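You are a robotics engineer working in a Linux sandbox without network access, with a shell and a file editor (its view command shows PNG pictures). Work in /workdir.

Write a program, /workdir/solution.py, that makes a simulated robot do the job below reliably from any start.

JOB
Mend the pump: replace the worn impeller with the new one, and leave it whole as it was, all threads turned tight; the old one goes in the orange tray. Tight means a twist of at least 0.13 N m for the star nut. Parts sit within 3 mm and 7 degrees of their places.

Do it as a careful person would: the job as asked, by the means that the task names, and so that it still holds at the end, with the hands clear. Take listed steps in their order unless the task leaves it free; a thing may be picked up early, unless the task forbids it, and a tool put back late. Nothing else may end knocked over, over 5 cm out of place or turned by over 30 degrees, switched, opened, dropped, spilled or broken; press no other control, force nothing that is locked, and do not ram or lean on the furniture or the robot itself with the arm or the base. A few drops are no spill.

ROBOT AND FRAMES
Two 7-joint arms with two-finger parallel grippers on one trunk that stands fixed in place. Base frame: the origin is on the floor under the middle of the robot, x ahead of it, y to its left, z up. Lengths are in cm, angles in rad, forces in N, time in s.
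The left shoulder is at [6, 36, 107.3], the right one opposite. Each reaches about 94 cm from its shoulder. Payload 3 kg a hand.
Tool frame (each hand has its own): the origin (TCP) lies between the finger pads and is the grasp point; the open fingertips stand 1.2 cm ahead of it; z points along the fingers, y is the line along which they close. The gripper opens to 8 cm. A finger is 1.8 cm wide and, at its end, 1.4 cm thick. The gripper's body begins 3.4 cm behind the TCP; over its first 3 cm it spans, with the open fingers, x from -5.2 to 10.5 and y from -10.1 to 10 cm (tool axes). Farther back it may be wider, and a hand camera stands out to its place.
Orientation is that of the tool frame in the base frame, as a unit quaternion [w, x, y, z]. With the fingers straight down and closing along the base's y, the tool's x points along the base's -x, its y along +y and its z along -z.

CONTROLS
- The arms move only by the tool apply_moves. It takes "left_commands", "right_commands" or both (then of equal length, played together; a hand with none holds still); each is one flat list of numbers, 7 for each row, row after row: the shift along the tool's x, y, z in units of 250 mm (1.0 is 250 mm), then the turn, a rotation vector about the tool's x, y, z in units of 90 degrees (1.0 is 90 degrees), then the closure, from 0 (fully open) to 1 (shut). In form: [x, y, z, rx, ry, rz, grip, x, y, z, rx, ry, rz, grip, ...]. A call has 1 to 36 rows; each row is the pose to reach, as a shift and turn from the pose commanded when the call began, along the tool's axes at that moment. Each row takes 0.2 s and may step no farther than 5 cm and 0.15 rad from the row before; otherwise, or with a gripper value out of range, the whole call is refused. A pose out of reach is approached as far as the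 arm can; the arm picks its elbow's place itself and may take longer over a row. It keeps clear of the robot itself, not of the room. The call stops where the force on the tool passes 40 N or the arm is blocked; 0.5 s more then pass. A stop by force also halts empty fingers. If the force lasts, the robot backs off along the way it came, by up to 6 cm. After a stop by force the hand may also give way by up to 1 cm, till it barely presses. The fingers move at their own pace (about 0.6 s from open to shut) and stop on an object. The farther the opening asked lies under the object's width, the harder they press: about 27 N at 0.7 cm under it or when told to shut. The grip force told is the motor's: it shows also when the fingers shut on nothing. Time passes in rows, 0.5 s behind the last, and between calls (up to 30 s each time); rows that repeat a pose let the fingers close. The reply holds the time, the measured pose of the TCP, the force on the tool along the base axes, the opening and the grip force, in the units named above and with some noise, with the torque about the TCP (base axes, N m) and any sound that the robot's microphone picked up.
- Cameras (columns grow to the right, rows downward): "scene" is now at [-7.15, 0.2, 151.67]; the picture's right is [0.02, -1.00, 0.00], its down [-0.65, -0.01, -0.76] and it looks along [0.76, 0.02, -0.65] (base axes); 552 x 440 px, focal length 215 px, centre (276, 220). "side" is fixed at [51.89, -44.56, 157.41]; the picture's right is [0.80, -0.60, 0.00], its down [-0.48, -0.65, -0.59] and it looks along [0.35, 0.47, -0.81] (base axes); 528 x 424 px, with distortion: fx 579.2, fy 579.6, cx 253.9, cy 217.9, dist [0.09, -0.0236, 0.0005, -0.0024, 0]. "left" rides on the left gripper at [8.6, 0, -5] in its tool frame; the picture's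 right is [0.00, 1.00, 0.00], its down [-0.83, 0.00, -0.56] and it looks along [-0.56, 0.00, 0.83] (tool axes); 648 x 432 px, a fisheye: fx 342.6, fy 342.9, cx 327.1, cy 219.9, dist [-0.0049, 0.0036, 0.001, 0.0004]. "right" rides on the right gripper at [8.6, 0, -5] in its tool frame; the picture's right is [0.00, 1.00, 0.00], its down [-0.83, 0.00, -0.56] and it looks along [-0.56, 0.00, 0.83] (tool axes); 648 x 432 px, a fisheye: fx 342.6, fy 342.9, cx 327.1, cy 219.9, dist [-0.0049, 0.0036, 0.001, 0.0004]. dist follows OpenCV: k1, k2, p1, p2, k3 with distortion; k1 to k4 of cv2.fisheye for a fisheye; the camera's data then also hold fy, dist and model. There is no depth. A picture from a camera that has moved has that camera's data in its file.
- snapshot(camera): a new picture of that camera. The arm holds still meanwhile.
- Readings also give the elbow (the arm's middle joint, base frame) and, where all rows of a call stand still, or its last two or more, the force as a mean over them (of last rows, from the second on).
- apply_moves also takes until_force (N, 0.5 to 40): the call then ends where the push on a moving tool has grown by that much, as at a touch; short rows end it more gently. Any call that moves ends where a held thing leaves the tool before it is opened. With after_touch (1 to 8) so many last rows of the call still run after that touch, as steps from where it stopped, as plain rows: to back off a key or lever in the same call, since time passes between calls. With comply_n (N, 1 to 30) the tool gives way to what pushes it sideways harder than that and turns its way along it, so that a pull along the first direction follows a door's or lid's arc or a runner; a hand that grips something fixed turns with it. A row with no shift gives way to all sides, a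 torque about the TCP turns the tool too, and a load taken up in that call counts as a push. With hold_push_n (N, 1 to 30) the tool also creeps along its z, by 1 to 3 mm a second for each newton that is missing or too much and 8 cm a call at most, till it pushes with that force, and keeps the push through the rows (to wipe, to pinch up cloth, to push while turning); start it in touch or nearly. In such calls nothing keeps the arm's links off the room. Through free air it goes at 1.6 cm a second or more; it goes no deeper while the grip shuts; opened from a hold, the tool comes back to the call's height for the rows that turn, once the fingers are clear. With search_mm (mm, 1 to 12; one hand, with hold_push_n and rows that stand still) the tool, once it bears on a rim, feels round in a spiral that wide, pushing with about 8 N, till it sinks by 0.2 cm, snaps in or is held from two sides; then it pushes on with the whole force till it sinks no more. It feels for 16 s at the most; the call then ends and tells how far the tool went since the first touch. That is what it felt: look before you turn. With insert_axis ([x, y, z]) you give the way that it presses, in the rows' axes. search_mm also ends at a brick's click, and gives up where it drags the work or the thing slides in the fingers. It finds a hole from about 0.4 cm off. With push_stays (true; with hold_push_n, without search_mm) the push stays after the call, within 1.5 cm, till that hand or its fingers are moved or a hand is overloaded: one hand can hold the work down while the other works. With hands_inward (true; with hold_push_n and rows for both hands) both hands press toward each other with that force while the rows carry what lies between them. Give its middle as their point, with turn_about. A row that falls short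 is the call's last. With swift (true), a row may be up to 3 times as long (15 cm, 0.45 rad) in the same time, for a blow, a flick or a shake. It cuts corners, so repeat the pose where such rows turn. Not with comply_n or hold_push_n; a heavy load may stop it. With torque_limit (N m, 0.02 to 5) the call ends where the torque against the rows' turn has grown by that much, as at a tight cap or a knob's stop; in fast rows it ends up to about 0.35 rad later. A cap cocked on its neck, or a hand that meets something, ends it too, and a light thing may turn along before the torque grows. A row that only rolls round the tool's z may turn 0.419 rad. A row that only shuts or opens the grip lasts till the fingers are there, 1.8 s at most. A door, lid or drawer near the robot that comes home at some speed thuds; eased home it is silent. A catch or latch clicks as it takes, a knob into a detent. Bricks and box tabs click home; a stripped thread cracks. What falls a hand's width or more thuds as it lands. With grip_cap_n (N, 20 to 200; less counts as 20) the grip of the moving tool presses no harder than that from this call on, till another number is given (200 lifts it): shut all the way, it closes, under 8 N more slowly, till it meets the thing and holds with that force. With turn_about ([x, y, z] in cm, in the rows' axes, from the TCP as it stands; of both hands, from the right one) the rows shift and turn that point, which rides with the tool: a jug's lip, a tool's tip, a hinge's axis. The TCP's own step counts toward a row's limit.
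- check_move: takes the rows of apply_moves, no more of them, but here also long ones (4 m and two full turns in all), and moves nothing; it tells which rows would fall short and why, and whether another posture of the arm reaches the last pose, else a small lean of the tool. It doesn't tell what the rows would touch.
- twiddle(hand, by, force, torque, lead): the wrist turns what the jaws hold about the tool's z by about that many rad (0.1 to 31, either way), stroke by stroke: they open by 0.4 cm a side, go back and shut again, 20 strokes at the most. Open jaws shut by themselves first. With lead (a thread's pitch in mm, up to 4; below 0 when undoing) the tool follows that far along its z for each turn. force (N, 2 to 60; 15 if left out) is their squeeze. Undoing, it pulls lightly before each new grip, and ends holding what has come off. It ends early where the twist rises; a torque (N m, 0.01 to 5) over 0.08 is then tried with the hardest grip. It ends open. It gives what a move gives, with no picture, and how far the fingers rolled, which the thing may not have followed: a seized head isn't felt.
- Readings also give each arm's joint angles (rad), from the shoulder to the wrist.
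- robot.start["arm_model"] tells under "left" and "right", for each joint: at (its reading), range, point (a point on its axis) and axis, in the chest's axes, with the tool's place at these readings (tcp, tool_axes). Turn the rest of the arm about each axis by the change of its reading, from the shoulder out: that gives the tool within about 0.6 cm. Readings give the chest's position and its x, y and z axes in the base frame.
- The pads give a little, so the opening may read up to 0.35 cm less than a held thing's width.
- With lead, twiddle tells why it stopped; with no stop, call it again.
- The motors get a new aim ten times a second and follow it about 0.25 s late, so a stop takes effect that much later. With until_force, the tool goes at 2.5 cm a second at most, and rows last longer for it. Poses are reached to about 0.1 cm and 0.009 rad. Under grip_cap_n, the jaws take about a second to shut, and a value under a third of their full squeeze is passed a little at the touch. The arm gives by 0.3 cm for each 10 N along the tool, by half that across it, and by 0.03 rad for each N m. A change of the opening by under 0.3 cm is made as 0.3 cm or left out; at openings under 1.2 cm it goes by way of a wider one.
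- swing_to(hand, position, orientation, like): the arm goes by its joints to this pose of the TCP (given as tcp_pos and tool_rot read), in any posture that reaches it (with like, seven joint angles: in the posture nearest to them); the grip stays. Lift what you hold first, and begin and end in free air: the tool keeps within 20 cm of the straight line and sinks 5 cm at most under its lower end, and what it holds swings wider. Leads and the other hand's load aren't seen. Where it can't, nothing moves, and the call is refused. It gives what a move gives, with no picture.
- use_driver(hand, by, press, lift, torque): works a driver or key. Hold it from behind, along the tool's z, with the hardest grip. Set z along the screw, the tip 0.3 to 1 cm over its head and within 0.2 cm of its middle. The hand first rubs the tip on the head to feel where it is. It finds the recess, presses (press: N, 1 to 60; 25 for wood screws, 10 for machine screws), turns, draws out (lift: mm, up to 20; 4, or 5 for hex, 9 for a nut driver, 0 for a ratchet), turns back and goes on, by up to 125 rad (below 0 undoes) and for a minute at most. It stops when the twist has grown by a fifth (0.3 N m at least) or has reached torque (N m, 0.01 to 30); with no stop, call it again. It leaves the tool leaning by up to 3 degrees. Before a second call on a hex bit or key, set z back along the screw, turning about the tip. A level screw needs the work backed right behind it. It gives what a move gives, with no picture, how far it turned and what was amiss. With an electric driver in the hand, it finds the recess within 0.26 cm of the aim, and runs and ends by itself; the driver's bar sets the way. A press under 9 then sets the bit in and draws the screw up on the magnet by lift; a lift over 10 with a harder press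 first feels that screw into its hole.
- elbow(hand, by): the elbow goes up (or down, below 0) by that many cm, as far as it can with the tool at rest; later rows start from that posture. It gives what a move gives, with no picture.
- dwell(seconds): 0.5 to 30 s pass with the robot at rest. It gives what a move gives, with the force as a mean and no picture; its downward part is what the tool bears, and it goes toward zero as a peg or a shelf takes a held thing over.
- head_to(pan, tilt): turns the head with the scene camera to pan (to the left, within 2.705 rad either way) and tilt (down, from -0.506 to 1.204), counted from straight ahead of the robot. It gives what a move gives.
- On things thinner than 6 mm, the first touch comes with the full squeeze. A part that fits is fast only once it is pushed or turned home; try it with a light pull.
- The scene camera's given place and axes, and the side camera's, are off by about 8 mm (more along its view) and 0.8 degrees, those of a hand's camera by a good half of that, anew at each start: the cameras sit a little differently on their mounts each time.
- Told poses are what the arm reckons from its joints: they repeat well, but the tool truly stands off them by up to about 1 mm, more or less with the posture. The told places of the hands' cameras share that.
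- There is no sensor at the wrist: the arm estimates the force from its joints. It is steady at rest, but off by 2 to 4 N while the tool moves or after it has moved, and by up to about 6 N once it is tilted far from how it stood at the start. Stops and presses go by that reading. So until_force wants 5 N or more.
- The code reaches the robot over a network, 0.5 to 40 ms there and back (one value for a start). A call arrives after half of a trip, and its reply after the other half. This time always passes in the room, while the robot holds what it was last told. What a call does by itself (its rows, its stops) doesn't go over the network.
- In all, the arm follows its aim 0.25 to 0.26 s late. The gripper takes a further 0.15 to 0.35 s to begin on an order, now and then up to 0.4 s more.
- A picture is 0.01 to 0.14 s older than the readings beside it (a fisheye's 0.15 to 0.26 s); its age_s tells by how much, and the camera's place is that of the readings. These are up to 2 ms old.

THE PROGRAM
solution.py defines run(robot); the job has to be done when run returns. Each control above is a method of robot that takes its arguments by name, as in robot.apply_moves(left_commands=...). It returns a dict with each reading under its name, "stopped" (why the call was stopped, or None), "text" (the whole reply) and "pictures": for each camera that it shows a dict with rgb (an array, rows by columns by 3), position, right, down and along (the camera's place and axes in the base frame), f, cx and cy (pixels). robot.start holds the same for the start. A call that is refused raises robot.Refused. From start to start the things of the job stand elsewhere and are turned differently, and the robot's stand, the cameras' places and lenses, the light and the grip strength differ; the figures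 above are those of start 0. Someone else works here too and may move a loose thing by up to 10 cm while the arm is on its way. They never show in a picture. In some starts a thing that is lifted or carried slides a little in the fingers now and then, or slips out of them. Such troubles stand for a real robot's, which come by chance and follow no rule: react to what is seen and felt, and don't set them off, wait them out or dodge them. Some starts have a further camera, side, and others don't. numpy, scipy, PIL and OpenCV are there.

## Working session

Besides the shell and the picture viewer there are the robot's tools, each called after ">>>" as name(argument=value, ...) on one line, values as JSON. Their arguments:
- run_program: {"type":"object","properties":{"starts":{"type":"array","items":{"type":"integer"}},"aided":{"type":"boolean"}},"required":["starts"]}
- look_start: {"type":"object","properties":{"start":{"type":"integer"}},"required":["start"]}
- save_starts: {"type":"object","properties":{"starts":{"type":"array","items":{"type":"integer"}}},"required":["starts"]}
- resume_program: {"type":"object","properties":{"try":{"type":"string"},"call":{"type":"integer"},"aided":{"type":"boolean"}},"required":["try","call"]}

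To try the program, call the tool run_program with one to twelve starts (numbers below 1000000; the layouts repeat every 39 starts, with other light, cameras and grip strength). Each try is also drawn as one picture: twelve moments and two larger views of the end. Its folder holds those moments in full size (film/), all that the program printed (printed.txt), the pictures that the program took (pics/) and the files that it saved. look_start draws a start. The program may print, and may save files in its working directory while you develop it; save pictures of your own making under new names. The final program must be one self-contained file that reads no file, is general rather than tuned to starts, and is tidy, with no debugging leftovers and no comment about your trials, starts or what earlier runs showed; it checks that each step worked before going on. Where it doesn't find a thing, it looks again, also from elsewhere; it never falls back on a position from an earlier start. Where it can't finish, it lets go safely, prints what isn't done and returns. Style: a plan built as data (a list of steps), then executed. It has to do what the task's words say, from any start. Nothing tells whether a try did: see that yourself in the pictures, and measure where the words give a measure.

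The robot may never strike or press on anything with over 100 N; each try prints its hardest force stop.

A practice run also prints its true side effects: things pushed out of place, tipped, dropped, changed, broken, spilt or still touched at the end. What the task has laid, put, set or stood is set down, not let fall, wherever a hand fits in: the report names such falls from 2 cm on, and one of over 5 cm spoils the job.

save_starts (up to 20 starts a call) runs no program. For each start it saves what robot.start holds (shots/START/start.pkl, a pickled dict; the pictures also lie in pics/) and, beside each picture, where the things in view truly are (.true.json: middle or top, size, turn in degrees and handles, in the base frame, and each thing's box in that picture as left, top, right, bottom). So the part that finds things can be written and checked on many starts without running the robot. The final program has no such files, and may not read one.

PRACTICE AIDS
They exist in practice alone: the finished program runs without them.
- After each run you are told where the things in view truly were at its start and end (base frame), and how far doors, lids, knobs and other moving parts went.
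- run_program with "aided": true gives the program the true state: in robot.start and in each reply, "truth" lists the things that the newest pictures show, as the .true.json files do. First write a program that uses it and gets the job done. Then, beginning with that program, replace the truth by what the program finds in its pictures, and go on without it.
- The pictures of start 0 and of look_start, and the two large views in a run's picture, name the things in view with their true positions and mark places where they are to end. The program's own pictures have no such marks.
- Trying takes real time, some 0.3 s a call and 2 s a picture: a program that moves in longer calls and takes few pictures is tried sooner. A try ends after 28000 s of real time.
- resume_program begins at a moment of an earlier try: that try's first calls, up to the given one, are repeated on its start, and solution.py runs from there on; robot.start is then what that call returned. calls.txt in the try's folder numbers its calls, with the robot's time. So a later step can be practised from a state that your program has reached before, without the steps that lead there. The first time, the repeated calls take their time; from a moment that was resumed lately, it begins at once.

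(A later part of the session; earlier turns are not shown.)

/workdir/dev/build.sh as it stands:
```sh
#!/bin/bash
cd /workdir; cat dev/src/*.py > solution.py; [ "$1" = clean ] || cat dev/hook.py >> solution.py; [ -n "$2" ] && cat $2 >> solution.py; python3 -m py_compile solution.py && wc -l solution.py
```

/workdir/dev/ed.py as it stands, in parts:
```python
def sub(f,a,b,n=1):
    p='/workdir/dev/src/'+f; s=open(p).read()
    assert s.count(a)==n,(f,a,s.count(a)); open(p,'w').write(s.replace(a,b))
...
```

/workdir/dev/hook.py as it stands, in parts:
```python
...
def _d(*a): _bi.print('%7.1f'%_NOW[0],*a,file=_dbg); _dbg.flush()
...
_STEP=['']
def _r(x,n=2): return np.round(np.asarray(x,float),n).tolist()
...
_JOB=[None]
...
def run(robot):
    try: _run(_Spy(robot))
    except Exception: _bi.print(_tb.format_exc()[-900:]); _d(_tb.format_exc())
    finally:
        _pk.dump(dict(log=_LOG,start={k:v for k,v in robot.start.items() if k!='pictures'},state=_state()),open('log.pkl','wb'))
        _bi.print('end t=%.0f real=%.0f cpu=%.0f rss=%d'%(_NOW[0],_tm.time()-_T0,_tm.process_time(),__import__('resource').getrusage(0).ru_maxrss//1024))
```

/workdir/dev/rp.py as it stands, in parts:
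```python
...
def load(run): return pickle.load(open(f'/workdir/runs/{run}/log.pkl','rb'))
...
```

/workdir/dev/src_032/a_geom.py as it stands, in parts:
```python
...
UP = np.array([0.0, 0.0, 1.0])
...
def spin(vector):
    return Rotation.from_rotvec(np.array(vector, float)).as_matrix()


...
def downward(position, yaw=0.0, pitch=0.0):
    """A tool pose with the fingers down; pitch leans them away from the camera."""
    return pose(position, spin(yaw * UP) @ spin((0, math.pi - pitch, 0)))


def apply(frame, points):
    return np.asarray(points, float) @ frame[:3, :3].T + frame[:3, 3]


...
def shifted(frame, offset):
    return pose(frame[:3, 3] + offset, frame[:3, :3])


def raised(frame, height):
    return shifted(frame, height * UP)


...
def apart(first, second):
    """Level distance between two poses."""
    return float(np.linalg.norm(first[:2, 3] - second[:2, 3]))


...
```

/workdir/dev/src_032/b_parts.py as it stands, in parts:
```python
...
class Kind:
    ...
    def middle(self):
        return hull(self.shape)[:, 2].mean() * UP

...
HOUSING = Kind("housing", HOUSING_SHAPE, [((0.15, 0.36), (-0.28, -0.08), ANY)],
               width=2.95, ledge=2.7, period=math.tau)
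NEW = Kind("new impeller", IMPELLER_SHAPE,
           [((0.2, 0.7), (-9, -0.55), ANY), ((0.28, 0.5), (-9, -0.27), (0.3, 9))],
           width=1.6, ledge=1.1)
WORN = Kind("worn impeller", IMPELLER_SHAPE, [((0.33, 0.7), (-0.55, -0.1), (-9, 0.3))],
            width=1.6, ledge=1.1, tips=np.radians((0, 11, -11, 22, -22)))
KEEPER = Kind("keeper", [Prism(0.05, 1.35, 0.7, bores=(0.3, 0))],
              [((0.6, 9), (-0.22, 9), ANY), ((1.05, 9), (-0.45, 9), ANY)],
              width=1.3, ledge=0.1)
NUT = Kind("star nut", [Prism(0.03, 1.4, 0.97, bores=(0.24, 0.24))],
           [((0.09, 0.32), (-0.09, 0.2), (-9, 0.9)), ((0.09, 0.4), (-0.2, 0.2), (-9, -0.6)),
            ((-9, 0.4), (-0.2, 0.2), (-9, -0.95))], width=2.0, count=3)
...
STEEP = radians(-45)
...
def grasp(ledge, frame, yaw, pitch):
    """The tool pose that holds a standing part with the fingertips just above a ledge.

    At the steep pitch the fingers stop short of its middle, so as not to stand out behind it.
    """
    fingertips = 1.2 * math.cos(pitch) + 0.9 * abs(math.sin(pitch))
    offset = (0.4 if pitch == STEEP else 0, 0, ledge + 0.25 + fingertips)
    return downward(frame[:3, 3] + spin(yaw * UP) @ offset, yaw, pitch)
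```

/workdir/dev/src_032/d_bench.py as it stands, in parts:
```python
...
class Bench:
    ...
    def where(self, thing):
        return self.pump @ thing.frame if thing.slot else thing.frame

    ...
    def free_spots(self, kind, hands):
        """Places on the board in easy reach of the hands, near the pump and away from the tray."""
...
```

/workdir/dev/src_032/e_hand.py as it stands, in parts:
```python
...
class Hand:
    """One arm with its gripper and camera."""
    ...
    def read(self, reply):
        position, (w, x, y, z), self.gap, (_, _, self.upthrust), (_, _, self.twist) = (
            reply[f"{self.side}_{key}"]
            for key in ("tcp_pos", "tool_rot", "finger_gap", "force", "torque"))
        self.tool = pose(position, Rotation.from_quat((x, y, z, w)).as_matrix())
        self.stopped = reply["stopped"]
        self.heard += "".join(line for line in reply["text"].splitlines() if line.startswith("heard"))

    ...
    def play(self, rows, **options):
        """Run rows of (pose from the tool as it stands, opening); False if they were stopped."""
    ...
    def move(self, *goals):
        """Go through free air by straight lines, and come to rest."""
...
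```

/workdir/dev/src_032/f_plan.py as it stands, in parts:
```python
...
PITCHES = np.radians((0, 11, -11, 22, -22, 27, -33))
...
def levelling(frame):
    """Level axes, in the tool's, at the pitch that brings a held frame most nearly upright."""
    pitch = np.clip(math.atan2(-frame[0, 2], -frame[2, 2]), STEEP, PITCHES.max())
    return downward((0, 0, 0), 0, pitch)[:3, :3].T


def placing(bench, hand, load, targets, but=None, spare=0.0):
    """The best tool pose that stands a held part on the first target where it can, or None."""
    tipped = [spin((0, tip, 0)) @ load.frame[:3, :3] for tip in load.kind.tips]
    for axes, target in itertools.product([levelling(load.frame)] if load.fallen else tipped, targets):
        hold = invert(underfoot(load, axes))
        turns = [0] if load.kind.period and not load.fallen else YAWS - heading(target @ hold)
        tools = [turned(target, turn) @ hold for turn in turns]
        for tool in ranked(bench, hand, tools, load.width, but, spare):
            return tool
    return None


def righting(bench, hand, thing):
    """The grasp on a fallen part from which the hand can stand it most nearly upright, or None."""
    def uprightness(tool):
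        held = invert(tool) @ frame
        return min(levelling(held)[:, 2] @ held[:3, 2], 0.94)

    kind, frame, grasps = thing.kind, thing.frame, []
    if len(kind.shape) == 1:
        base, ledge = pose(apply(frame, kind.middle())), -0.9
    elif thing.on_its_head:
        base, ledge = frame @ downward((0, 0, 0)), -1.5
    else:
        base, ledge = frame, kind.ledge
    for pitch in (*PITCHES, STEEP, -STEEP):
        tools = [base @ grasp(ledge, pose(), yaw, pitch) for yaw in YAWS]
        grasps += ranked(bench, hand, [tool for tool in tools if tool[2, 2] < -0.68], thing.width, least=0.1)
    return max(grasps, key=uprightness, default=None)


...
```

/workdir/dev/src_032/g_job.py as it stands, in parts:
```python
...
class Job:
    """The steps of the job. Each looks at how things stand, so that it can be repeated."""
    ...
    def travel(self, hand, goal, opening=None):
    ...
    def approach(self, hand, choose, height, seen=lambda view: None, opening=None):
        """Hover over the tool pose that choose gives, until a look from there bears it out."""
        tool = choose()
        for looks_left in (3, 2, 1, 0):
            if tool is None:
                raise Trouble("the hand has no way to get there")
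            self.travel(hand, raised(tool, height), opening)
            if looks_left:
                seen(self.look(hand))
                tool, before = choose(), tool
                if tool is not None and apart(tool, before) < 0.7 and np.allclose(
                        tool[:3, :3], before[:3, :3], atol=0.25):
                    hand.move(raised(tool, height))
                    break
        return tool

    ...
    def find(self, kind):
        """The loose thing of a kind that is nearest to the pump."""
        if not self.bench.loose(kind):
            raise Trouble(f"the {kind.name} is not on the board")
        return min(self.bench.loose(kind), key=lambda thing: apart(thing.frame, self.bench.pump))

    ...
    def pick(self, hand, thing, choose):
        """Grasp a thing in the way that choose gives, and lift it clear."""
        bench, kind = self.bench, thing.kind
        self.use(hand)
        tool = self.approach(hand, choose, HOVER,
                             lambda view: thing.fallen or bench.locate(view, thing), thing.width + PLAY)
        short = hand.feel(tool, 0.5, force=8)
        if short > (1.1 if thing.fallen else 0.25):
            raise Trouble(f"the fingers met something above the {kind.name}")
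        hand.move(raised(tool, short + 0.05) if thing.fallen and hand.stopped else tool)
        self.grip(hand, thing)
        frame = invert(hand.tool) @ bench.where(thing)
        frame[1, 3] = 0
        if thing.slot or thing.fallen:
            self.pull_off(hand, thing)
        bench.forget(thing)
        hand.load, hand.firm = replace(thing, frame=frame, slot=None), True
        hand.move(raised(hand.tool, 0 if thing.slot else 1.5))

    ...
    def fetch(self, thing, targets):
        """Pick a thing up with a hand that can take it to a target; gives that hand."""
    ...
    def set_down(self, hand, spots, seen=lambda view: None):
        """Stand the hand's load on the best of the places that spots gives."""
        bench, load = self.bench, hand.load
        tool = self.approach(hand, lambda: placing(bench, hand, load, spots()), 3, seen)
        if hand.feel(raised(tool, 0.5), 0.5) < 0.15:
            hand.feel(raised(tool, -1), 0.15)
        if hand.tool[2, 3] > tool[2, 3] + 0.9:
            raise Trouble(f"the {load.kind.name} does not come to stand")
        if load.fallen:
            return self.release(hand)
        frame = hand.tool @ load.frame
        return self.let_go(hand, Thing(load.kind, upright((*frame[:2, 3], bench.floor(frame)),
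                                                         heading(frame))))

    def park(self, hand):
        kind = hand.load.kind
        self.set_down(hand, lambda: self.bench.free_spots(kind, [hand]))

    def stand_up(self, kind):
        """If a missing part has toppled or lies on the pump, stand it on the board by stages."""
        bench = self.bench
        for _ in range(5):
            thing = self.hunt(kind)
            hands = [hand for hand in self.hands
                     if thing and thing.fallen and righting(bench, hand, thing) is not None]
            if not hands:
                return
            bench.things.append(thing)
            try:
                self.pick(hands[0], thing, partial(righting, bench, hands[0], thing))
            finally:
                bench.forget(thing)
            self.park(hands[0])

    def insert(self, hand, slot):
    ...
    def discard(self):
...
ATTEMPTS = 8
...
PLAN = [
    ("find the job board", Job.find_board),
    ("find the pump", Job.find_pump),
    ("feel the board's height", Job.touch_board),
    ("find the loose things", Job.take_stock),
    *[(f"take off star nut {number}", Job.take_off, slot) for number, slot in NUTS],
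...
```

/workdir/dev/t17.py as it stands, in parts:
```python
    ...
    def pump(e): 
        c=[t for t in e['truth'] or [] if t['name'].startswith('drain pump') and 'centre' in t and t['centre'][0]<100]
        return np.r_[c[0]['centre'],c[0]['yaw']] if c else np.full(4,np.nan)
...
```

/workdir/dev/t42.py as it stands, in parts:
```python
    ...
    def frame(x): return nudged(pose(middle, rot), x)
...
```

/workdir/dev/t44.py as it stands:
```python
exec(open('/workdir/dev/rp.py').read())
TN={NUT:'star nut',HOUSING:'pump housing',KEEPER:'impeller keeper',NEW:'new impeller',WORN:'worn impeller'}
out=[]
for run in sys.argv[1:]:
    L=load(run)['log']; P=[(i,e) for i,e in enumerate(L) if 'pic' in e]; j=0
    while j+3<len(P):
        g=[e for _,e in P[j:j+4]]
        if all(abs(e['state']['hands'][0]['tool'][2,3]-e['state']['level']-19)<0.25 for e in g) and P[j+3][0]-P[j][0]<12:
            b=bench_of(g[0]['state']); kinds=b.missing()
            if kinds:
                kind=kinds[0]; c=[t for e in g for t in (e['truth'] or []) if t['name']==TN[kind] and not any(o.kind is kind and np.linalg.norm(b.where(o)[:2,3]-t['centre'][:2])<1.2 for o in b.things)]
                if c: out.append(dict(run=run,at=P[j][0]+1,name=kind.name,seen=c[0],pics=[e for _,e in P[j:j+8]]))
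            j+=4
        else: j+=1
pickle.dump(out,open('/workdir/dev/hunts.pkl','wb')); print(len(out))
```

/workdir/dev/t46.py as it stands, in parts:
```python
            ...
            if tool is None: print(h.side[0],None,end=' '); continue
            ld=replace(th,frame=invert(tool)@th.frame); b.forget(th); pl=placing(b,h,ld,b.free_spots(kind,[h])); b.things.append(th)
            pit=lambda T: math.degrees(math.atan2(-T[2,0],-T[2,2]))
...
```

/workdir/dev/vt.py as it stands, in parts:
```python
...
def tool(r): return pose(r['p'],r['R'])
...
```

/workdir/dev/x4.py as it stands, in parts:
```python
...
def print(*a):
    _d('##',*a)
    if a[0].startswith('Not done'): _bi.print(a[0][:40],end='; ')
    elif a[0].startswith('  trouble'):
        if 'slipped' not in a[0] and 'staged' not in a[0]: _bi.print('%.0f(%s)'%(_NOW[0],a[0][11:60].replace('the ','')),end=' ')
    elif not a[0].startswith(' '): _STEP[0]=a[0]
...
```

```bash
cd /workdir; cat dev/ed.py; python3 - <<'E'
exec(open('/workdir/dev/ed.py').read())
sub('b_parts.py','''    return downward(frame[:3, 3] + spin(yaw * UP) @ offset, yaw, pitch)
''','''    return downward(frame[:3, 3] + spin(yaw * UP) @ offset, yaw, pitch)


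def drawn_up(tool, length):
    """The tool pose drawn upward, but not along the line in which the fingers close."""
    way = UP - tool[2, 1] * tool[:3, 1]
    return shifted(tool, length * way / np.linalg.norm(way))
''')
sub('g_job.py' if False else 'g_job.py','self.travel(hand, raised(tool, height), opening)','self.travel(hand, drawn_up(tool, height), opening)')
sub('g_job.py','hand.move(raised(tool, height))','hand.move(drawn_up(tool, height))')
sub('g_job.py','hand.move(raised(tool, short + 0.05) if','hand.move(drawn_up(tool, short + 0.05) if')
sub('g_job.py','''        """If a missing part has toppled or lies on the pump, stand it on the board by stages."""''',
'''        """If a missing part has toppled or lies on the pump, stand it on the board by stages.

        The worn impeller goes straight to the tray.
        """''')
sub('g_job.py','''            self.park(hands[0])
''','''            if kind is WORN:
                self.set_down(hands[0], bench.tray_spots)
                return
            self.park(hands[0])
''')
E
grep -n "def fallen_at" -A14 dev/src/d_bench.py
```

```text
def sub(f,a,b,n=1):
    p='/workdir/dev/src/'+f; s=open(p).read()
    assert s.count(a)==n,(f,a,s.count(a)); open(p,'w').write(s.replace(a,b))
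def between(f,a,b,new):
    p='/workdir/dev/src/'+f; s=open(p).read()
    i=s.index(a); j=s.index(b,i); open(p,'w').write(s[:i]+new+s[j:])
183:    def fallen_at(self, views, kind, place):
184-        """The part that several views show near a place, however it lies, or None."""
185-        core = [Prism(-0.3, 0.3, 0.5, frame=pose(place))]
186-        share, frame = fit_fallen([view.past(self.clutter(), core) for view in views], kind, place)
187-        if share < 0.58 or distance(self.clutter(), apply(frame, kind.middle())) < -0.4:
188-            return None
189-        if kind is NUT and frame[:3, 2] @ self.top < 0:
190-            frame = frame @ downward(2 * kind.middle())
191-        standing = frame[2, 2] > 0.985 and (frame[2, 3] < self.floor(frame) + 0.5 or any(
192-            kind in slot.kinds and apart(frame, self.pump @ slot.seat) < 0.4 for slot in SLOTS))
193-        return Thing(kind, frame, fallen=not standing, on_its_head=frame[2, 2] < -0.3)
194-
195-    def clutter(self):
196-        """The solid things on the board."""
197-        return placed(MOTOR, self.pump) + self.solids(
```

```bash
cd /workdir; export OMP_NUM_THREADS=1; dev/build.sh clean; cp dev/hunts.pkl dev/hunts030.pkl; rm -f /tmp/th*.pkl; python3 dev/t44.py 032_start39 032_start25; python3 - <<'E'
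import pickle
S=pickle.load(open('dev/hunts.pkl','rb'))
for i,s in enumerate(S): print(i,s['run'][4:],s['name'][:4],s['seen']['tilt'],end=' | ')
E
sed -e 's/pl=placing(b,h,ld,b.free_spots(kind,\[h\]))/pl=placing(b,h,ld,b.tray_spots() if kind is WORN else b.free_spots(kind,[h]))/' dev/t46.py > dev/t47.py; head -c 1500 dev/t43.py; cat dev/rp.py | head -30
```

```text
1748 solution.py
26
0 start39 star 90 | 1 start39 star 180 | 2 start39 worn 130 | 3 start39 worn 130 | 4 start39 worn 130 | 5 start39 worn 172 | 6 start39 worn 180 | 7 start39 worn 180 | 8 start39 worn 180 | 9 start39 worn 180 | 10 start39 worn 180 | 11 start39 worn 145 | 12 start39 worn 180 | 13 start25 star 90 | 14 start25 star 180 | 15 start25 star 90 | 16 start25 star 90 | 17 start25 star 90 | 18 start25 star 180 | 19 start25 hous 146 | 20 start25 hous 90 | 21 start25 hous 90 | 22 start25 hous 0 | 23 start25 keep 180 | 24 start25 keep 180 | 25 start25 keep 180 | exec(open('/workdir/dev/rp.py').read())
S=pickle.load(open('/workdir/dev/drops.pkl','rb'))
def tilt(f): return math.degrees(math.acos(np.clip(f[2,2],-1,1)))
class R: pass
def hands_of(run):
    st=load(run)['start']; r=R(); r.start=dict(st); r.start['pictures']={s:{'position':apply(pose(st[s+'_tcp_pos'],Rotation.from_quat(np.roll(st[s+'_tool_rot'],-1)).as_matrix()),(8.6,0,-5))} for s in ('left','right')}
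    return [Hand(r,s) for s in ('left','right')]
_ff=fit_fallen
def fit_fallen(*a):
    r=_ff(*a); print('sh%.2f t%.0f'%(r[0],tilt(r[1])),end=' '); return r
for k in map(int,sys.argv[1:]):
    s=S[k]; b=bench_of(s['pics'][4]['state']); kind=KN[s['name']]; c=np.array(s['seen']['centre']); vs=[]
    for e in s['pics']:
        v,h=view_of(e); b.on_board(v); vs.append(v)
    P=list(b.likely_places(vs[1:5],kind)); print(k,s['name'][:4],s['seen']['tilt'],[round(float(np.linalg.norm(p-c)),1) for p in P],end=' ')
    p=min(P,key=lambda q:np.linalg.norm(q-c)); t=time.time(); th=b.fallen_at(vs[5:],kind,p); print(th and th.fallen,'%.0fs'%(time.time()-t),end=' ')
    if th and th.fallen:
        b.things.append(th)
        for h in hands_of(s['run']):
            tool=righting(b,h,th)
            if tool is None: print(h.side[0],None,end=' '); continue
            ld=Thing(kind,invert(tool)@th.frame,fallen=True); b.forget(th); pl=placing(b,h,ld,b.free_spots(kind,[h])); b.things.append(th)
            pit=lambda T: math.degrees(math.atan2(-T[2,0],-T[2,2]))
            print(h.side[0],'piimport glob,pickle,sys,time,os
for _f in sorted(glob.glob('/workdir/dev/src/*.py')): exec(compile(open(_f).read(),_f,'exec'))
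cv2.setNumThreads(1)
KN={k.name:k for k in KINDS}
def load(run): return pickle.load(open(f'/workdir/runs/{run}/log.pkl','rb'))
def bench_of(st):
    b=Bench(); b.level=st['level']; b.pump=st['pump']
    if st['board'] is not None: b.board=Prism(-1,0,half=st['board'][1],frame=st['board'][0])
    b.things=[Thing(KN[n],f.copy(),None if s is None else SLOTS[s]) for n,f,s in st['things']]
    return b
def side_of(e):
    p=np.array(e['pic']['position']); return int(np.argmin([np.linalg.norm(h['tool'][:3,3]-p) for h in e['state']['hands']]))
def view_of(e,mount=None):
    pic=dict(e['pic']); pic['rgb']=cv2.imdecode(pic['rgb'],1); h=e['state']['hands'][side_of(e)]
    v=View(pic,h['mount'] if mount is None else mount).behind(placed(hand_shape(round(h['gap'],1))[:4],h['tool']),5)
    return v,h
def draw(v,shapes,img=None,z=1,col=(0,255,0)):
    img=cv2.resize(v.rgb.astype(np.uint8),None,fx=z,fy=z,interpolation=cv2.INTER_CUBIC) if img is None else img
    for shape,frame in shapes:
        s=Sighting(v,shape); px=s.outline(invert(v.camera)@frame)
        for p in px: cv2.circle(img,tuple(np.round((p+.5)*z-.5).astype(int)),0 if z<2 else 1,col,-1)
    return img
def save(name,img): cv2.imwrite('/workdir/dev/'+name,img[...,::-1])
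def tile(ims,n):
    h=max(i.shape[0] for i in ims); w=max(i.shape[1] for i in ims)
    ims=[np.pad(i,((0,h-i.shape[0]),(0,w-i.shape[1]),(0,0))) for i in ims]
    while len(ims)%n: ims.append(ims[0]*0)
    return np.vstack([np.hstack(ims[i:i+n]) for i in range(0,len(ims),n)])
```

```bash
cd /workdir; export OMP_NUM_THREADS=1; (python3 dev/t47.py 2 6 11 > /tmp/a.txt &  python3 dev/t47.py 3 7 23 > /tmp/b.txt; wait); cat /tmp/a.txt /tmp/b.txt; grep -n -B7 "met something above the keeper\|missed the keeper" runs/032_start25/debug.txt | grep -v "fit \|pic " | cut -c1-170
```

```text
2 worn 130 76.4 [0.8, 26.0, 16.6] sh0.82 t130 l None r None 
6 worn 180 76.1 [1.4, 20.0, 19.5] sh0.86 t180 l pitch -45 side -0 z 1.2 False 1s; r None 
11 worn 145 76.4 [1.2, 20.3, 20.7] sh0.88 t145 l pitch 10 side -3 z 1.0 False 0s; r None 
3 worn 130 76.4 [0.6, 5.7, 18.4] sh0.84 t130 l None r pitch 3 side 17 z 1.0 -> 27 tilt 108 z 3.02 low 0.40 0s; 
7 worn 180 76.1 [1.0, 20.4, 20.6] sh0.88 t179 l pitch 27 side 1 z 1.1 False 1s; r None 
23 keep 180 75.8 [0.4] sh0.92 t179 l pitch 27 side 0 z 0.9 -> -45 tilt 109 z 1.48 low 0.37 1s; r pitch 27 side 0 z 0.9 -> -45 tilt 109 z 1.48 low 0.37 0s; 
989- 1363.7   507 l n20 [75.5, 11.4, 86.22] yaw -71 lean 18 gap 2.24 F [-0.6, -1.2, 0.4]  
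990- 1367.0   508 l n14 [74.59, 12.01, 80.6] yaw -0 lean 27 gap 2.24 F [0.0, -2.4, -1.3]  
991- 1367.7   509 l n1 [74.59, 12.01, 80.6] yaw -0 lean 27 gap 2.24 F [-0.1, -2.5, -1.0]  
993- 1367.7     things oran(87,-9) hous(76,35) new (70,-6) keep(75,12) star(70,18) star(75,21) star(76,27)
994- 1370.7   511 l n3 [74.69, 11.91, 80.71] yaw -0 lean 27 gap 2.24 F [-0.3, -2.1, -1.4]  
995- 1373.0   512 l n9 [74.6, 11.86, 77.78] yaw -0 lean 27 gap 2.24 F [0.5, -2.6, -0.2] {'until_force': 8} stopped in row 9 (left hand): the force on the tool changed by 
996: 1373.0 ##   trouble: the fingers met something above the keeper
--
1055- 1414.7 HUNT keeper 179f/180@76 [74.63, 11.9, 75.83] [{'name': 'impeller keeper', 'centre': [74.7, 11.9, 75.8], 'size': [1.4, 1.4, 1.4], 'yaw': -90.0, 'tilt': 180, '
1056- 1433.2   533 l n20 [75.58, 11.56, 86.19] yaw -70 lean 17 gap 2.32 F [-1.3, -1.1, 0.4]  
1057- 1436.5   534 l n14 [74.61, 11.86, 80.68] yaw -0 lean 27 gap 2.32 F [0.2, -1.2, -1.0]  
1058- 1437.2   535 l n1 [74.61, 11.85, 80.7] yaw -0 lean 27 gap 2.32 F [0.1, -1.2, -1.0]  
1060- 1439.7   537 l n3 [74.6, 11.96, 80.62] yaw 0 lean 27 gap 2.32 F [0.3, -1.2, -0.9]  
1061- 1441.8   538 l n8 [74.66, 11.85, 77.77] yaw 0 lean 27 gap 2.32 F [-0.5, -1.5, 0.4] {'until_force': 8} stopped in row 8 (left hand): the force on the tool changed by
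1062: 1441.8 ##   trouble: the fingers met something above the keeper
--
1123- 1503.8   560 l n14 [74.67, 11.82, 80.68] yaw -0 lean 27 gap 2.34 F [-0.7, -1.6, -0.2]  
1124- 1504.5   561 l n1 [74.67, 11.81, 80.68] yaw -0 lean 27 gap 2.34 F [-0.8, -1.5, -0.3]  
1126- 1507.3   563 l n3 [74.68, 11.93, 80.68] yaw -0 lean 27 gap 2.34 F [-1.2, -2.1, -0.2]  
1127- 1509.6   564 l n9 [74.57, 11.87, 77.75] yaw -0 lean 27 gap 2.36 F [0.7, -1.5, -0.8] {'until_force': 8} stopped in row 9 (left hand): the force on the tool changed b
1128- 1510.8   565 l n3 [74.62, 11.83, 77.79] yaw 0 lean 27 gap 2.34 F [-0.7, -2.2, -0.3]  
1129- 1511.9   566 l n1 [74.8, 11.97, 78.27] yaw 0 lean 27 gap 0.0 F [0.4, -1.2, 8.0]  
1130: 1511.9 ##   trouble: the fingers missed the keeper
```

```bash
cd /workdir; export OMP_NUM_THREADS=1; python3 - <<'E'
exec(open('/workdir/dev/ed.py').read())
sub('f_plan.py','''    tipped = [spin((0, tip, 0)) @ load.frame[:3, :3] for tip in load.kind.tips]
    for axes, target in itertools.product([levelling(load.frame)] if load.fallen else tipped, targets):
''','''    if load.fallen:
        levels = [levelling(load.frame), downward((0, 0, 0))[:3, :3]]
    else:
        levels = [spin((0, tip, 0)) @ load.frame[:3, :3] for tip in load.kind.tips]
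    for axes, target in itertools.product(levels, targets):
''')
E
(python3 dev/t47.py 2 6 11 4 5 > /tmp/a.txt &  python3 dev/t47.py 3 7 8 12 > /tmp/b.txt; wait); cat /tmp/a.txt /tmp/b.txt
```

```text
2 worn 130 76.4 [0.8, 26.0, 16.6] l None r None 
6 worn 180 76.1 [1.4, 20.0, 19.5] l pitch -45 side -0 z 1.2 False 1s; r None 
11 worn 145 76.4 [1.2, 20.3, 20.7] l pitch 10 side -3 z 1.0 False 0s; r None 
4 worn 130 76.4 [0.6, 27.2, 24.1] sh0.89 t130 l pitch -5 side -9 z 0.7 False 0s; r pitch -5 side -9 z 0.7 -> -45 tilt 90 z 2.59 low 0.40 0s; 
5 worn 172 76.2 [1.9, 19.5, 18.8] sh0.81 t172 l pitch 20 side -3 z 1.1 False 1s; r None 
3 worn 130 76.4 [0.6, 5.7, 18.4] l None r pitch 3 side 17 z 1.0 -> 27 tilt 108 z 3.02 low 0.40 0s; 
7 worn 180 76.1 [1.0, 20.4, 20.6] l pitch 27 side 1 z 1.1 False 1s; r None 
8 worn 180 76.1 [1.5, 21.3, 20.5] sh0.88 t179 l pitch 27 side 1 z 1.1 False 1s; r None 
12 worn 180 76.1 [1.9, 19.5, 18.8] sh0.83 t180 l pitch -45 side -0 z 1.2 False 1s; r None 
```

```bash
cd /workdir; export OMP_NUM_THREADS=1; cp dev/src_032/f_plan.py dev/src/f_plan.py; python3 - <<'E'
exec(open('/workdir/dev/ed.py').read())
sub('g_job.py','''        """If a missing part has toppled or lies on the pump, stand it on the board by stages.

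        The worn impeller goes straight to the tray.
        """''','''        """If a missing part has toppled or lies on the pump, stand it on the board by stages."""''')
sub('g_job.py','''            if kind is WORN:
                self.set_down(hands[0], bench.tray_spots)
                return
''','')
sub('f_plan.py','''    for pitch in (*PITCHES, STEEP, -STEEP):
''','''    for pitch in (*PITCHES, *STEEP * np.array([1, -1, 1.5, -1.5, 2, -2])):
''')
E
diff -r dev/src_032 dev/src
(python3 dev/t46.py 2 6 11 4 5 19 > /tmp/a.txt &  python3 dev/t46.py 3 7 8 12 20 21 > /tmp/b.txt; wait); cat /tmp/a.txt /tmp/b.txt
```

```text
diff -r dev/src_032/b_parts.py dev/src/b_parts.py
140a141,146
> def drawn_up(tool, length):
>     """The tool pose drawn upward, but not along the line in which the fingers close."""
>     way = UP - tool[2, 1] * tool[:3, 1]
>     return shifted(tool, length * way / np.linalg.norm(way))
> 
> 
diff -r dev/src_032/f_plan.py dev/src/f_plan.py
66c66
<     for pitch in (*PITCHES, STEEP, -STEEP):
---
>     for pitch in (*PITCHES, *STEEP * np.array([1, -1, 1.5, -1.5, 2, -2])):
diff -r dev/src_032/g_job.py dev/src/g_job.py
65c65
<             self.travel(hand, raised(tool, height), opening)
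---
>             self.travel(hand, drawn_up(tool, height), opening)
71c71
<                     hand.move(raised(tool, height))
---
>                     hand.move(drawn_up(tool, height))
206c206
<         hand.move(raised(tool, short + 0.05) if thing.fallen and hand.stopped else tool)
---
>         hand.move(drawn_up(tool, short + 0.05) if thing.fallen and hand.stopped else tool)
2 worn 130 76.4 [0.8, 26.0, 16.6] l None r None 
6 worn 180 76.1 [1.4, 20.0, 19.5] l pitch -45 side -0 z 1.2 -> 27 tilt 108 z 2.62 low 0.00 1s; r None 
11 worn 145 76.4 [1.2, 20.3, 20.7] l pitch -32 side -3 z 0.8 -> 27 tilt 86 z 2.19 low 0.00 0s; r None 
4 worn 130 76.4 [0.6, 27.2, 24.1] l pitch 18 side 7 z 0.6 -> -45 tilt 68 z 2.02 low -0.00 0s; r pitch 18 side -9 z 0.6 -> -45 tilt 68 z 2.01 low 0.00 0s; 
5 worn 172 76.2 [1.9, 19.5, 18.8] l pitch 20 side -3 z 1.1 -> -45 tilt 108 z 2.24 low 0.00 1s; r None 
19 hous 146 77.7 [0.4] sh0.84 t146 l pitch 15 side 17 z 2.4 -> -45 tilt 90 z 5.80 low 0.00 1s; r None 
3 worn 130 76.4 [0.6, 5.7, 18.4] l None r pitch 3 side 17 z 1.0 -> 27 tilt 108 z 2.62 low 0.00 0s; 
7 worn 180 76.1 [1.0, 20.4, 20.6] l pitch 27 side 1 z 1.1 -> -45 tilt 108 z 2.24 low -0.00 1s; r None 
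8 worn 180 76.1 [1.5, 21.3, 20.5] l pitch 27 side 1 z 1.1 -> -45 tilt 108 z 2.24 low 0.00 1s; r None 
12 worn 180 76.1 [1.9, 19.5, 18.8] l pitch -45 side -0 z 1.2 -> 27 tilt 108 z 2.62 low 0.00 2s; r None 
20 hous 90 80.4 [1.0] sh0.85 t90 l pitch 45 side -0 z 0.9 -> -45 tilt 0 z 4.43 low 0.00 0s; r None 
21 hous 90 80.4 [1.0] sh0.85 t90 l pitch 45 side -0 z 0.9 -> -45 tilt 0 z 4.43 low 0.00 0s; r None 
```

```bash
cd /workdir; cat > dev/x6.py <<'E'


# staged drops: the housing onto the studs, or the new impeller onto the pump
_rng=None; _TODO=set()
_TN={NUT:'star nut',HOUSING:'pump housing',KEEPER:'impeller keeper',NEW:'new impeller',WORN:'worn impeller'}
def print(*a):
    _d('##',*a)
    if a[0].startswith('Not done'): _bi.print(a[0][:40],end='; ')
    elif a[0].startswith('  trouble'):
        if 'slipped' not in a[0] and 'staged' not in a[0]: _bi.print('%.0f(%s)'%(_NOW[0],a[0][11:60].replace('the ','')),end=' ')
    elif not a[0].startswith(' '): _STEP[0]=a[0]
_follow=Hand.follow
def _f(self,path,**o):
    if _STEP[0] in _TODO and self.load and not self.load.fallen and not o:
        b=_JOB[0].bench; k=self.load.kind
        near=[i for i,t in enumerate(path) if 1.2<apart(t@self.load.frame,b.pump)<5.5]
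        if near:
            i=int(_rng.choice(near)); _TODO.discard(_STEP[0]); _follow(self,path[:i+1]); _bi.print('|'+k.name[:4],end=' ')
            self.play([(np.eye(4),k.width+0.7)])
    return _follow(self,path,**o)
Hand.follow=_f
_hunt=Job.hunt
def _h(self,kind):
    th=_hunt(self,kind); b=self.bench
    c=[t for t in _TRUTH[0] if t['name']==_TN[kind] and not any(o.kind is kind and np.linalg.norm(b.where(o)[:2,3]-t['centre'][:2])<1.2 for o in b.things)]
    s='%s/%s'%('%.0f'%math.degrees(math.acos(min(th.frame[2,2],1)))+'f'*th.fallen if th else None, '%d@%.0f'%(c[0]['tilt'],c[0]['centre'][2]) if c else '-')
    _d('HUNT',kind.name,s,th and _r(apply(th.frame,kind.middle())),c); _bi.print(s,end=' ')
    if _NOW[0]>800: raise SystemError('time')
    return th
Job.hunt=_h
_DONE=set()
def _drop_new(job):
    b=job.bench
    if _STEP[0] in _DONE or _NOW[0]>550:
        job.park(job.fetch(job.find(NEW),b.free_spots(NEW,[job.left]))); _bi.print('OK',end=' '); return
    h=job.fetch(job.find(NEW),[b.pump]); _DONE.add(_STEP[0])
    a=_rng.uniform(2.6,3.7)+_rng.choice([-0.9,0.9]); p=b.pump[:3,3]+(3.9*math.cos(a),3.9*math.sin(a),5.6)
    job.travel(h,shifted(h.tool,p-(h.tool@h.load.frame)[:3,3])); _bi.print('|new',end=' ')
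    h.play([(np.eye(4),NEW.width+0.7)])
_FULL=PLAN[:]; ATTEMPTS=3
_run6=run
def run(robot):
    global _rng
    n=int(abs(robot.start['left_tcp_pos'][0])*100); _rng=np.random.default_rng(n+11)
    if n%3: _TODO.add('take off the housing'); PLAN[:]=_FULL[:8]
    else: PLAN[:]=_FULL[:4]+[('drop %d'%i,_drop_new) for i in range(3)]
    _run6(robot)
E
sed -i "s/except Exception: _bi.print(_tb.format_exc()\[-900:\])/except SystemError: _bi.print('TIME',end=' ')\n    except Exception: _bi.print(_tb.format_exc()[-900:])/" dev/hook.py
dev/build.sh dev dev/x6.py; python3 - <<'E'
import pickle,glob
for d in sorted(glob.glob('/workdir/runs/032_start*')):
    st=pickle.load(open(d+'/log.pkl','rb'))['start']; n=int(abs(st['left_tcp_pos'][0])*100); print(d[-12:],n%3,end='; ')
E
```

```text
1852 solution.py
s/032_start1 1; /032_start25 0; s/032_start3 2; /032_start39 2; /032_start41 0; /032_start42 0; /032_start44 2; /032_start46 1; /032_start49 2; /032_start50 2; /032_start51 1; /032_start56 1; 
```

```bash
cd /workdir; sed -i 's/if n%3: _TODO/if n%5>=2: _TODO/' dev/x6.py; dev/build.sh dev dev/x6.py; python3 - <<'E'
import pickle,glob
for d in sorted(glob.glob('/workdir/runs/032_start*')):
    st=pickle.load(open(d+'/log.pkl','rb'))['start']; n=int(abs(st['left_tcp_pos'][0])*100); print(d.split('start')[1],'H' if n%5>=2 else 'I',end='; ')
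E
```

```text
1852 solution.py
1 I; 25 H; 3 H; 39 H; 41 H; 42 I; 44 I; 46 H; 49 H; 50 I; 51 I; 56 I; 
```

>>> run_program(starts=[1,25,3,39,41,42,44,46,49,50], aided=true)

```text
start 1: the program ran to its end; ended at 294 s after 175 calls; force stops 0; side effects: none; picture: runs/033_start1/film.png
truly, at the start (base frame, cm): new impeller middle [67.6, -1.9, 76.1], turned 120.0 degrees; pump housing middle [76.5, 16.0, 82.0], turned -90.0 degrees; impeller keeper middle [77.0, 16.0, 82.4], turned -90.0 degrees; star nut middle [81.2, 16.0, 83.1], turned -90.0 degrees; star nut middle [74.6, 19.4, 83.1], turned -90.0 degrees; star nut middle [74.6, 12.5, 83.1], turned -90.0 degrees; pump scrap top [83.2, 3.1, 75.5], turned -97.0 degrees; drain pump motor middle [77.1, 16.0, 79.2], turned -90.0 degrees
truly, at the end (base frame, cm): new impeller middle [66.0, 6.1, 76.1], turned 135.0 degrees; pump housing middle [76.5, 16.0, 82.0], turned -90.0 degrees; impeller keeper middle [77.0, 16.0, 82.4], turned -90.0 degrees; star nut middle [81.2, 16.0, 83.1], turned -90.0 degrees; star nut middle [74.6, 19.4, 83.1], turned -90.0 degrees; star nut middle [74.6, 12.5, 83.1], turned -90.0 degrees; pump scrap top [83.2, 3.1, 75.5], turned -97.0 degrees
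131(neither hand can take new impeller there) 206(neither hand can take new impeller there) 285(neither hand can take new impeller there) Not done:; end t=294 real=718 cpu=65 rss=218

start 25: the program ran to its end; ended at 866 s after 312 calls; force stops 0; side effects: none; picture: runs/033_start25/film.png
truly, at the start (base frame, cm): new impeller middle [69.8, -6.1, 76.1], turned 142.0 degrees; pump housing middle [81.5, 11.0, 82.0], turned -90.0 degrees; star nut middle [86.2, 11.0, 83.1], turned -90.0 degrees; star nut middle [79.6, 14.4, 83.1], turned -90.0 degrees; star nut middle [79.6, 7.5, 83.1], turned -90.0 degrees; pump scrap top [86.5, -8.5, 75.5], turned -90.0 degrees; drain pump motor middle [82.1, 11.0, 79.2], turned -90.0 degrees; pump job board middle [79.5, 11.0, 75.5], turned -90.0 degrees; orange tray middle [86.5, -8.5, 76.3], turned -90.0 degrees
truly, at the end (base frame, cm): new impeller middle [69.8, -6.1, 76.1], turned 142.0 degrees; pump housing middle [75.2, 34.0, 80.4], turned -160.0 degrees; impeller keeper middle [82.0, 11.0, 82.4], turned -90.0 degrees; star nut middle [69.9, 18.2, 75.8], turned 150.0 degrees; star nut middle [76.0, 25.3, 75.8], turned -63.0 degrees; star nut middle [75.2, 18.5, 75.8], turned 15.0 degrees; worn impeller middle [81.9, 10.9, 80.7], turned -89.0 degrees; pump scrap top [86.4, -8.6, 75.5], turned -90.0 degrees; drain pump motor middle [82.0, 11.0, 79.2], turned -90.0 degrees; pump job board middle [79.5, 11.0, 75.5], turned -90.0 degrees; drain pump leaflet middle [112.0, 7.4, 87.3], turned -77.0 degrees
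1/0@76 |hous 146f/146@78 180f/180@77 146f/146@78 90f/90@80 TIME end t=866 real=2269 cpu=203 rss=259

start 3: the program ran to its end; ended at 678 s after 238 calls; force stops 0; side effects: none; picture: runs/033_start3/film.png
truly, at the start (base frame, cm): new impeller middle [68.7, 10.6, 76.1], turned -138.0 degrees; pump housing middle [81.5, 11.0, 82.0], turned -90.0 degrees; impeller keeper middle [82.0, 11.0, 82.4], turned -90.0 degrees; star nut middle [86.2, 11.0, 83.1], turned -90.0 degrees; star nut middle [79.6, 14.4, 83.1], turned -90.0 degrees; star nut middle [79.6, 7.5, 83.1], turned -90.0 degrees; pump scrap top [85.8, -1.5, 75.5], turned -67.0 degrees
truly, at the end (base frame, cm): new impeller middle [68.7, 10.6, 76.1], turned -138.0 degrees; pump housing middle [73.3, 33.7, 77.4], turned -51.0 degrees; impeller keeper middle [82.1, 10.9, 82.4], turned -90.0 degrees; star nut middle [73.7, 26.4, 75.8], turned -163.0 degrees; star nut middle [70.8, 18.9, 75.8], turned 25.0 degrees; star nut middle [75.2, 21.9, 75.8], turned 76.0 degrees; worn impeller middle [82.1, 10.9, 80.7], turned -91.0 degrees; pump scrap top [85.8, -1.5, 75.5], turned -67.0 degrees
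|hous 72f/72@81 0/0@77 end t=678 real=1876 cpu=105 rss=240

start 39: the program ran to its end; ended at 674 s after 237 calls; force stops 0; side effects: none; picture: runs/033_start39/film.png
truly, at the start (base frame, cm): new impeller middle [79.4, 12.8, 76.1], turned -102.0 degrees; pump housing middle [76.5, 1.0, 82.0], turned -90.0 degrees; impeller keeper middle [77.0, 1.0, 82.4], turned -90.0 degrees; star nut middle [81.2, 1.0, 83.1], turned -90.0 degrees; star nut middle [74.6, 4.4, 83.1], turned -90.0 degrees; star nut middle [74.6, -2.4, 83.1], turned -90.0 degrees; pump scrap top [81.5, -18.5, 75.5], turned -90.0 degrees; drain pump motor middle [77.1, 1.0, 79.2], turned -90.0 degrees; pump job board middle [74.5, 1.0, 75.5], turned -90.0 degrees
truly, at the end (base frame, cm): new impeller middle [79.4, 12.8, 76.1], turned -102.0 degrees; pump housing middle [70.0, 24.0, 77.4], turned -84.0 degrees; impeller keeper middle [77.1, 1.0, 82.4], turned -90.0 degrees; star nut middle [70.5, 16.6, 75.8], turned -94.0 degrees; star nut middle [66.1, 10.6, 75.8], turned 3.0 degrees; star nut middle [72.1, 12.0, 75.8], turned 65.0 degrees; worn impeller middle [77.1, 1.0, 80.7], turned -87.0 degrees; pump scrap top [81.5, -18.5, 75.5], turned -90.0 degrees
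|hous 64f/64@80 0/0@77 end t=674 real=1830 cpu=111 rss=243

start 41: the program ran to its end; ended at 653 s after 233 calls; force stops 0; side effects: none; picture: runs/033_start41/film.png
truly, at the start (base frame, cm): new impeller middle [67.3, -1.2, 76.1], turned -179.0 degrees; pump housing middle [76.5, 11.0, 82.0], turned -90.0 degrees; star nut middle [81.2, 11.0, 83.1], turned -90.0 degrees; star nut middle [74.6, 14.4, 83.1], turned -90.0 degrees; star nut middle [74.6, 7.5, 83.1], turned -90.0 degrees; pump scrap top [81.7, -4.3, 75.5], turned -55.0 degrees; drain pump motor middle [77.1, 11.0, 79.2], turned -90.0 degrees; pump job board middle [74.5, 11.0, 75.5], turned -90.0 degrees; orange tray middle [81.7, -4.3, 76.3], turned -55.0 degrees
truly, at the end (base frame, cm): new impeller middle [67.3, -1.2, 76.1], turned -179.0 degrees; pump housing middle [67.8, 31.8, 77.4], turned -71.0 degrees; impeller keeper middle [77.0, 11.0, 82.4], turned -90.0 degrees; star nut middle [72.7, 25.9, 75.8], turned -20.0 degrees; star nut middle [68.3, 21.4, 75.8], turned 1.0 degrees; star nut middle [74.3, 21.4, 75.8], turned 32.0 degrees; worn impeller middle [77.1, 11.0, 80.7], turned -89.0 degrees; pump scrap top [81.7, -4.3, 75.5], turned -55.0 degrees
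|hous 57f/57@82 0/0@77 end t=653 real=1656 cpu=117 rss=247

start 42: the program ran to its end; ended at 292 s after 176 calls; force stops 0; side effects: none; picture: runs/033_start42/film.png
truly, at the start (base frame, cm): new impeller middle [68.7, 10.6, 76.1], turned -138.0 degrees; pump housing middle [81.5, 11.0, 82.0], turned -90.0 degrees; star nut middle [86.2, 11.0, 83.1], turned -90.0 degrees; star nut middle [79.6, 14.4, 83.1], turned -90.0 degrees; star nut middle [79.6, 7.6, 83.1], turned -90.0 degrees; pump scrap top [85.8, -1.5, 75.5], turned -67.0 degrees; orange tray middle [85.8, -1.5, 76.3], turned -67.0 degrees; drain pump motor middle [82.1, 11.0, 79.2], turned -90.0 degrees; pump job board middle [79.5, 11.0, 75.5], turned -90.0 degrees
truly, at the end (base frame, cm): new impeller middle [71.1, 0.4, 76.1], turned -118.0 degrees; pump housing middle [81.5, 11.0, 82.0], turned -90.0 degrees; star nut middle [86.2, 11.0, 83.1], turned -90.0 degrees; star nut middle [79.6, 14.4, 83.1], turned -90.0 degrees; star nut middle [79.6, 7.6, 83.1], turned -90.0 degrees; pump scrap top [85.8, -1.5, 75.5], turned -67.0 degrees
131(neither hand can take new impeller there) 206(neither hand can take new impeller there) 283(neither hand can take new impeller there) Not done:; end t=292 real=715 cpu=63 rss=206

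start 44: the program ran to its end; ended at 289 s after 176 calls; force stops 0; side effects: none; picture: runs/033_start44/film.png
truly, at the start (base frame, cm): new impeller middle [68.6, 12.3, 76.1], turned -88.0 degrees; pump housing middle [81.5, 21.0, 82.0], turned -90.0 degrees; star nut middle [86.2, 21.0, 83.1], turned -90.0 degrees; star nut middle [79.6, 24.4, 83.1], turned -90.0 degrees; star nut middle [79.6, 17.6, 83.1], turned -90.0 degrees; pump scrap top [87.3, 6.3, 75.5], turned -127.0 degrees
truly, at the end (base frame, cm): new impeller middle [70.4, 11.8, 76.1], turned -82.0 degrees; pump housing middle [81.5, 21.0, 82.0], turned -90.0 degrees; star nut middle [86.2, 21.0, 83.1], turned -90.0 degrees; star nut middle [79.6, 24.4, 83.1], turned -90.0 degrees; star nut middle [79.6, 17.6, 83.1], turned -90.0 degrees; pump scrap top [87.3, 6.3, 75.5], turned -127.0 degrees
129(neither hand can take new impeller there) 203(neither hand can take new impeller there) 280(neither hand can take new impeller there) Not done:; end t=289 real=710 cpu=59 rss=221

start 46: the program ran to its end; ended at 648 s after 235 calls; force stops 0; side effects: none; picture: runs/033_start46/film.png
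truly, at the start (base frame, cm): new impeller middle [71.2, 2.3, 76.1], turned 99.0 degrees; pump housing middle [76.5, 11.0, 82.0], turned -90.0 degrees; star nut middle [81.2, 11.0, 83.1], turned -90.0 degrees; star nut middle [74.6, 14.4, 83.1], turned -90.0 degrees; star nut middle [74.6, 7.6, 83.1], turned -90.0 degrees; pump scrap top [81.5, -8.5, 75.5], turned -90.0 degrees; drain pump motor middle [77.1, 11.0, 79.2], turned -90.0 degrees; pump job board middle [74.5, 11.0, 75.5], turned -90.0 degrees
truly, at the end (base frame, cm): new impeller middle [71.2, 2.3, 76.1], turned 99.0 degrees; pump housing middle [72.1, 33.8, 77.4], turned -70.0 degrees; impeller keeper middle [77.0, 11.0, 82.4], turned -90.0 degrees; star nut middle [72.5, 26.5, 75.8], turned -15.0 degrees; star nut middle [68.0, 22.0, 75.8], turned -23.0 degrees; star nut middle [74.0, 21.9, 75.8], turned 35.0 degrees; worn impeller middle [77.0, 11.0, 80.7], turned -90.0 degrees; pump scrap top [81.5, -8.5, 75.5], turned -90.0 degrees
|hous 1f/1@83 0/0@77 end t=648 real=1760 cpu=120 rss=244

start 49: the program ran to its end; ended at 659 s after 236 calls; force stops 0; side effects: none; picture: runs/033_start49/film.png
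truly, at the start (base frame, cm): new impeller middle [63.1, 4.9, 76.1], turned 41.0 degrees; pump housing middle [76.5, 11.0, 82.0], turned -90.0 degrees; impeller keeper middle [77.0, 11.0, 82.4], turned -90.0 degrees; star nut middle [81.2, 11.0, 83.1], turned -90.0 degrees; star nut middle [74.6, 14.4, 83.1], turned -90.0 degrees; star nut middle [74.6, 7.5, 83.1], turned -90.0 degrees; pump scrap top [83.1, -3.4, 75.5], turned 141.0 degrees; orange tray middle [83.1, -3.4, 76.3], turned 141.0 degrees; drain pump motor middle [77.1, 11.0, 79.2], turned -90.0 degrees; pump job board middle [74.5, 11.0, 75.5], turned -90.0 degrees
truly, at the end (base frame, cm): new impeller middle [63.1, 4.9, 76.1], turned 41.0 degrees; pump housing middle [68.5, 29.0, 77.4], turned 180.0 degrees; impeller keeper middle [77.0, 10.9, 82.4], turned -90.0 degrees; star nut middle [64.1, 16.4, 75.8], turned -25.0 degrees; star nut middle [68.6, 20.9, 75.8], turned 1.0 degrees; star nut middle [74.5, 22.4, 75.8], turned 33.0 degrees; worn impeller middle [77.0, 11.0, 80.7], turned -90.0 degrees; pump scrap top [83.1, -3.4, 75.5], turned 141.0 degrees
|hous 64f/65@80 0/0@77 end t=659 real=1704 cpu=112 rss=241

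start 50: the program ran to its end; ended at 293 s after 158 calls; force stops 0; side effects: none; picture: runs/033_start50/film.png
truly, at the start (base frame, cm): new impeller middle [73.4, 17.1, 76.1], turned 110.0 degrees; pump housing middle [76.5, 6.0, 82.0], turned -90.0 degrees; star nut middle [81.2, 6.0, 83.1], turned -90.0 degrees; star nut middle [74.6, 9.4, 83.1], turned -90.0 degrees; star nut middle [74.6, 2.5, 83.1], turned -90.0 degrees; pump scrap top [81.5, -13.5, 75.5], turned -90.0 degrees; orange tray middle [81.5, -13.5, 76.3], turned -90.0 degrees; drain pump motor middle [77.1, 6.0, 79.2], turned -90.0 degrees; pump job board middle [74.5, 6.0, 75.5], turned -90.0 degrees
truly, at the end (base frame, cm): new impeller middle [65.1, -3.2, 76.1], turned 133.0 degrees; pump housing middle [76.5, 6.0, 82.0], turned -90.0 degrees; star nut middle [81.2, 6.0, 83.1], turned -90.0 degrees; star nut middle [74.6, 9.4, 83.1], turned -90.0 degrees; star nut middle [74.6, 2.5, 83.1], turned -90.0 degrees; pump scrap top [81.5, -13.5, 75.5], turned -90.0 degrees
0/0@76 204(neither hand can take new impeller there) 285(neither hand can take new impeller there) Not done:; end t=293 real=667 cpu=64 rss=240
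```

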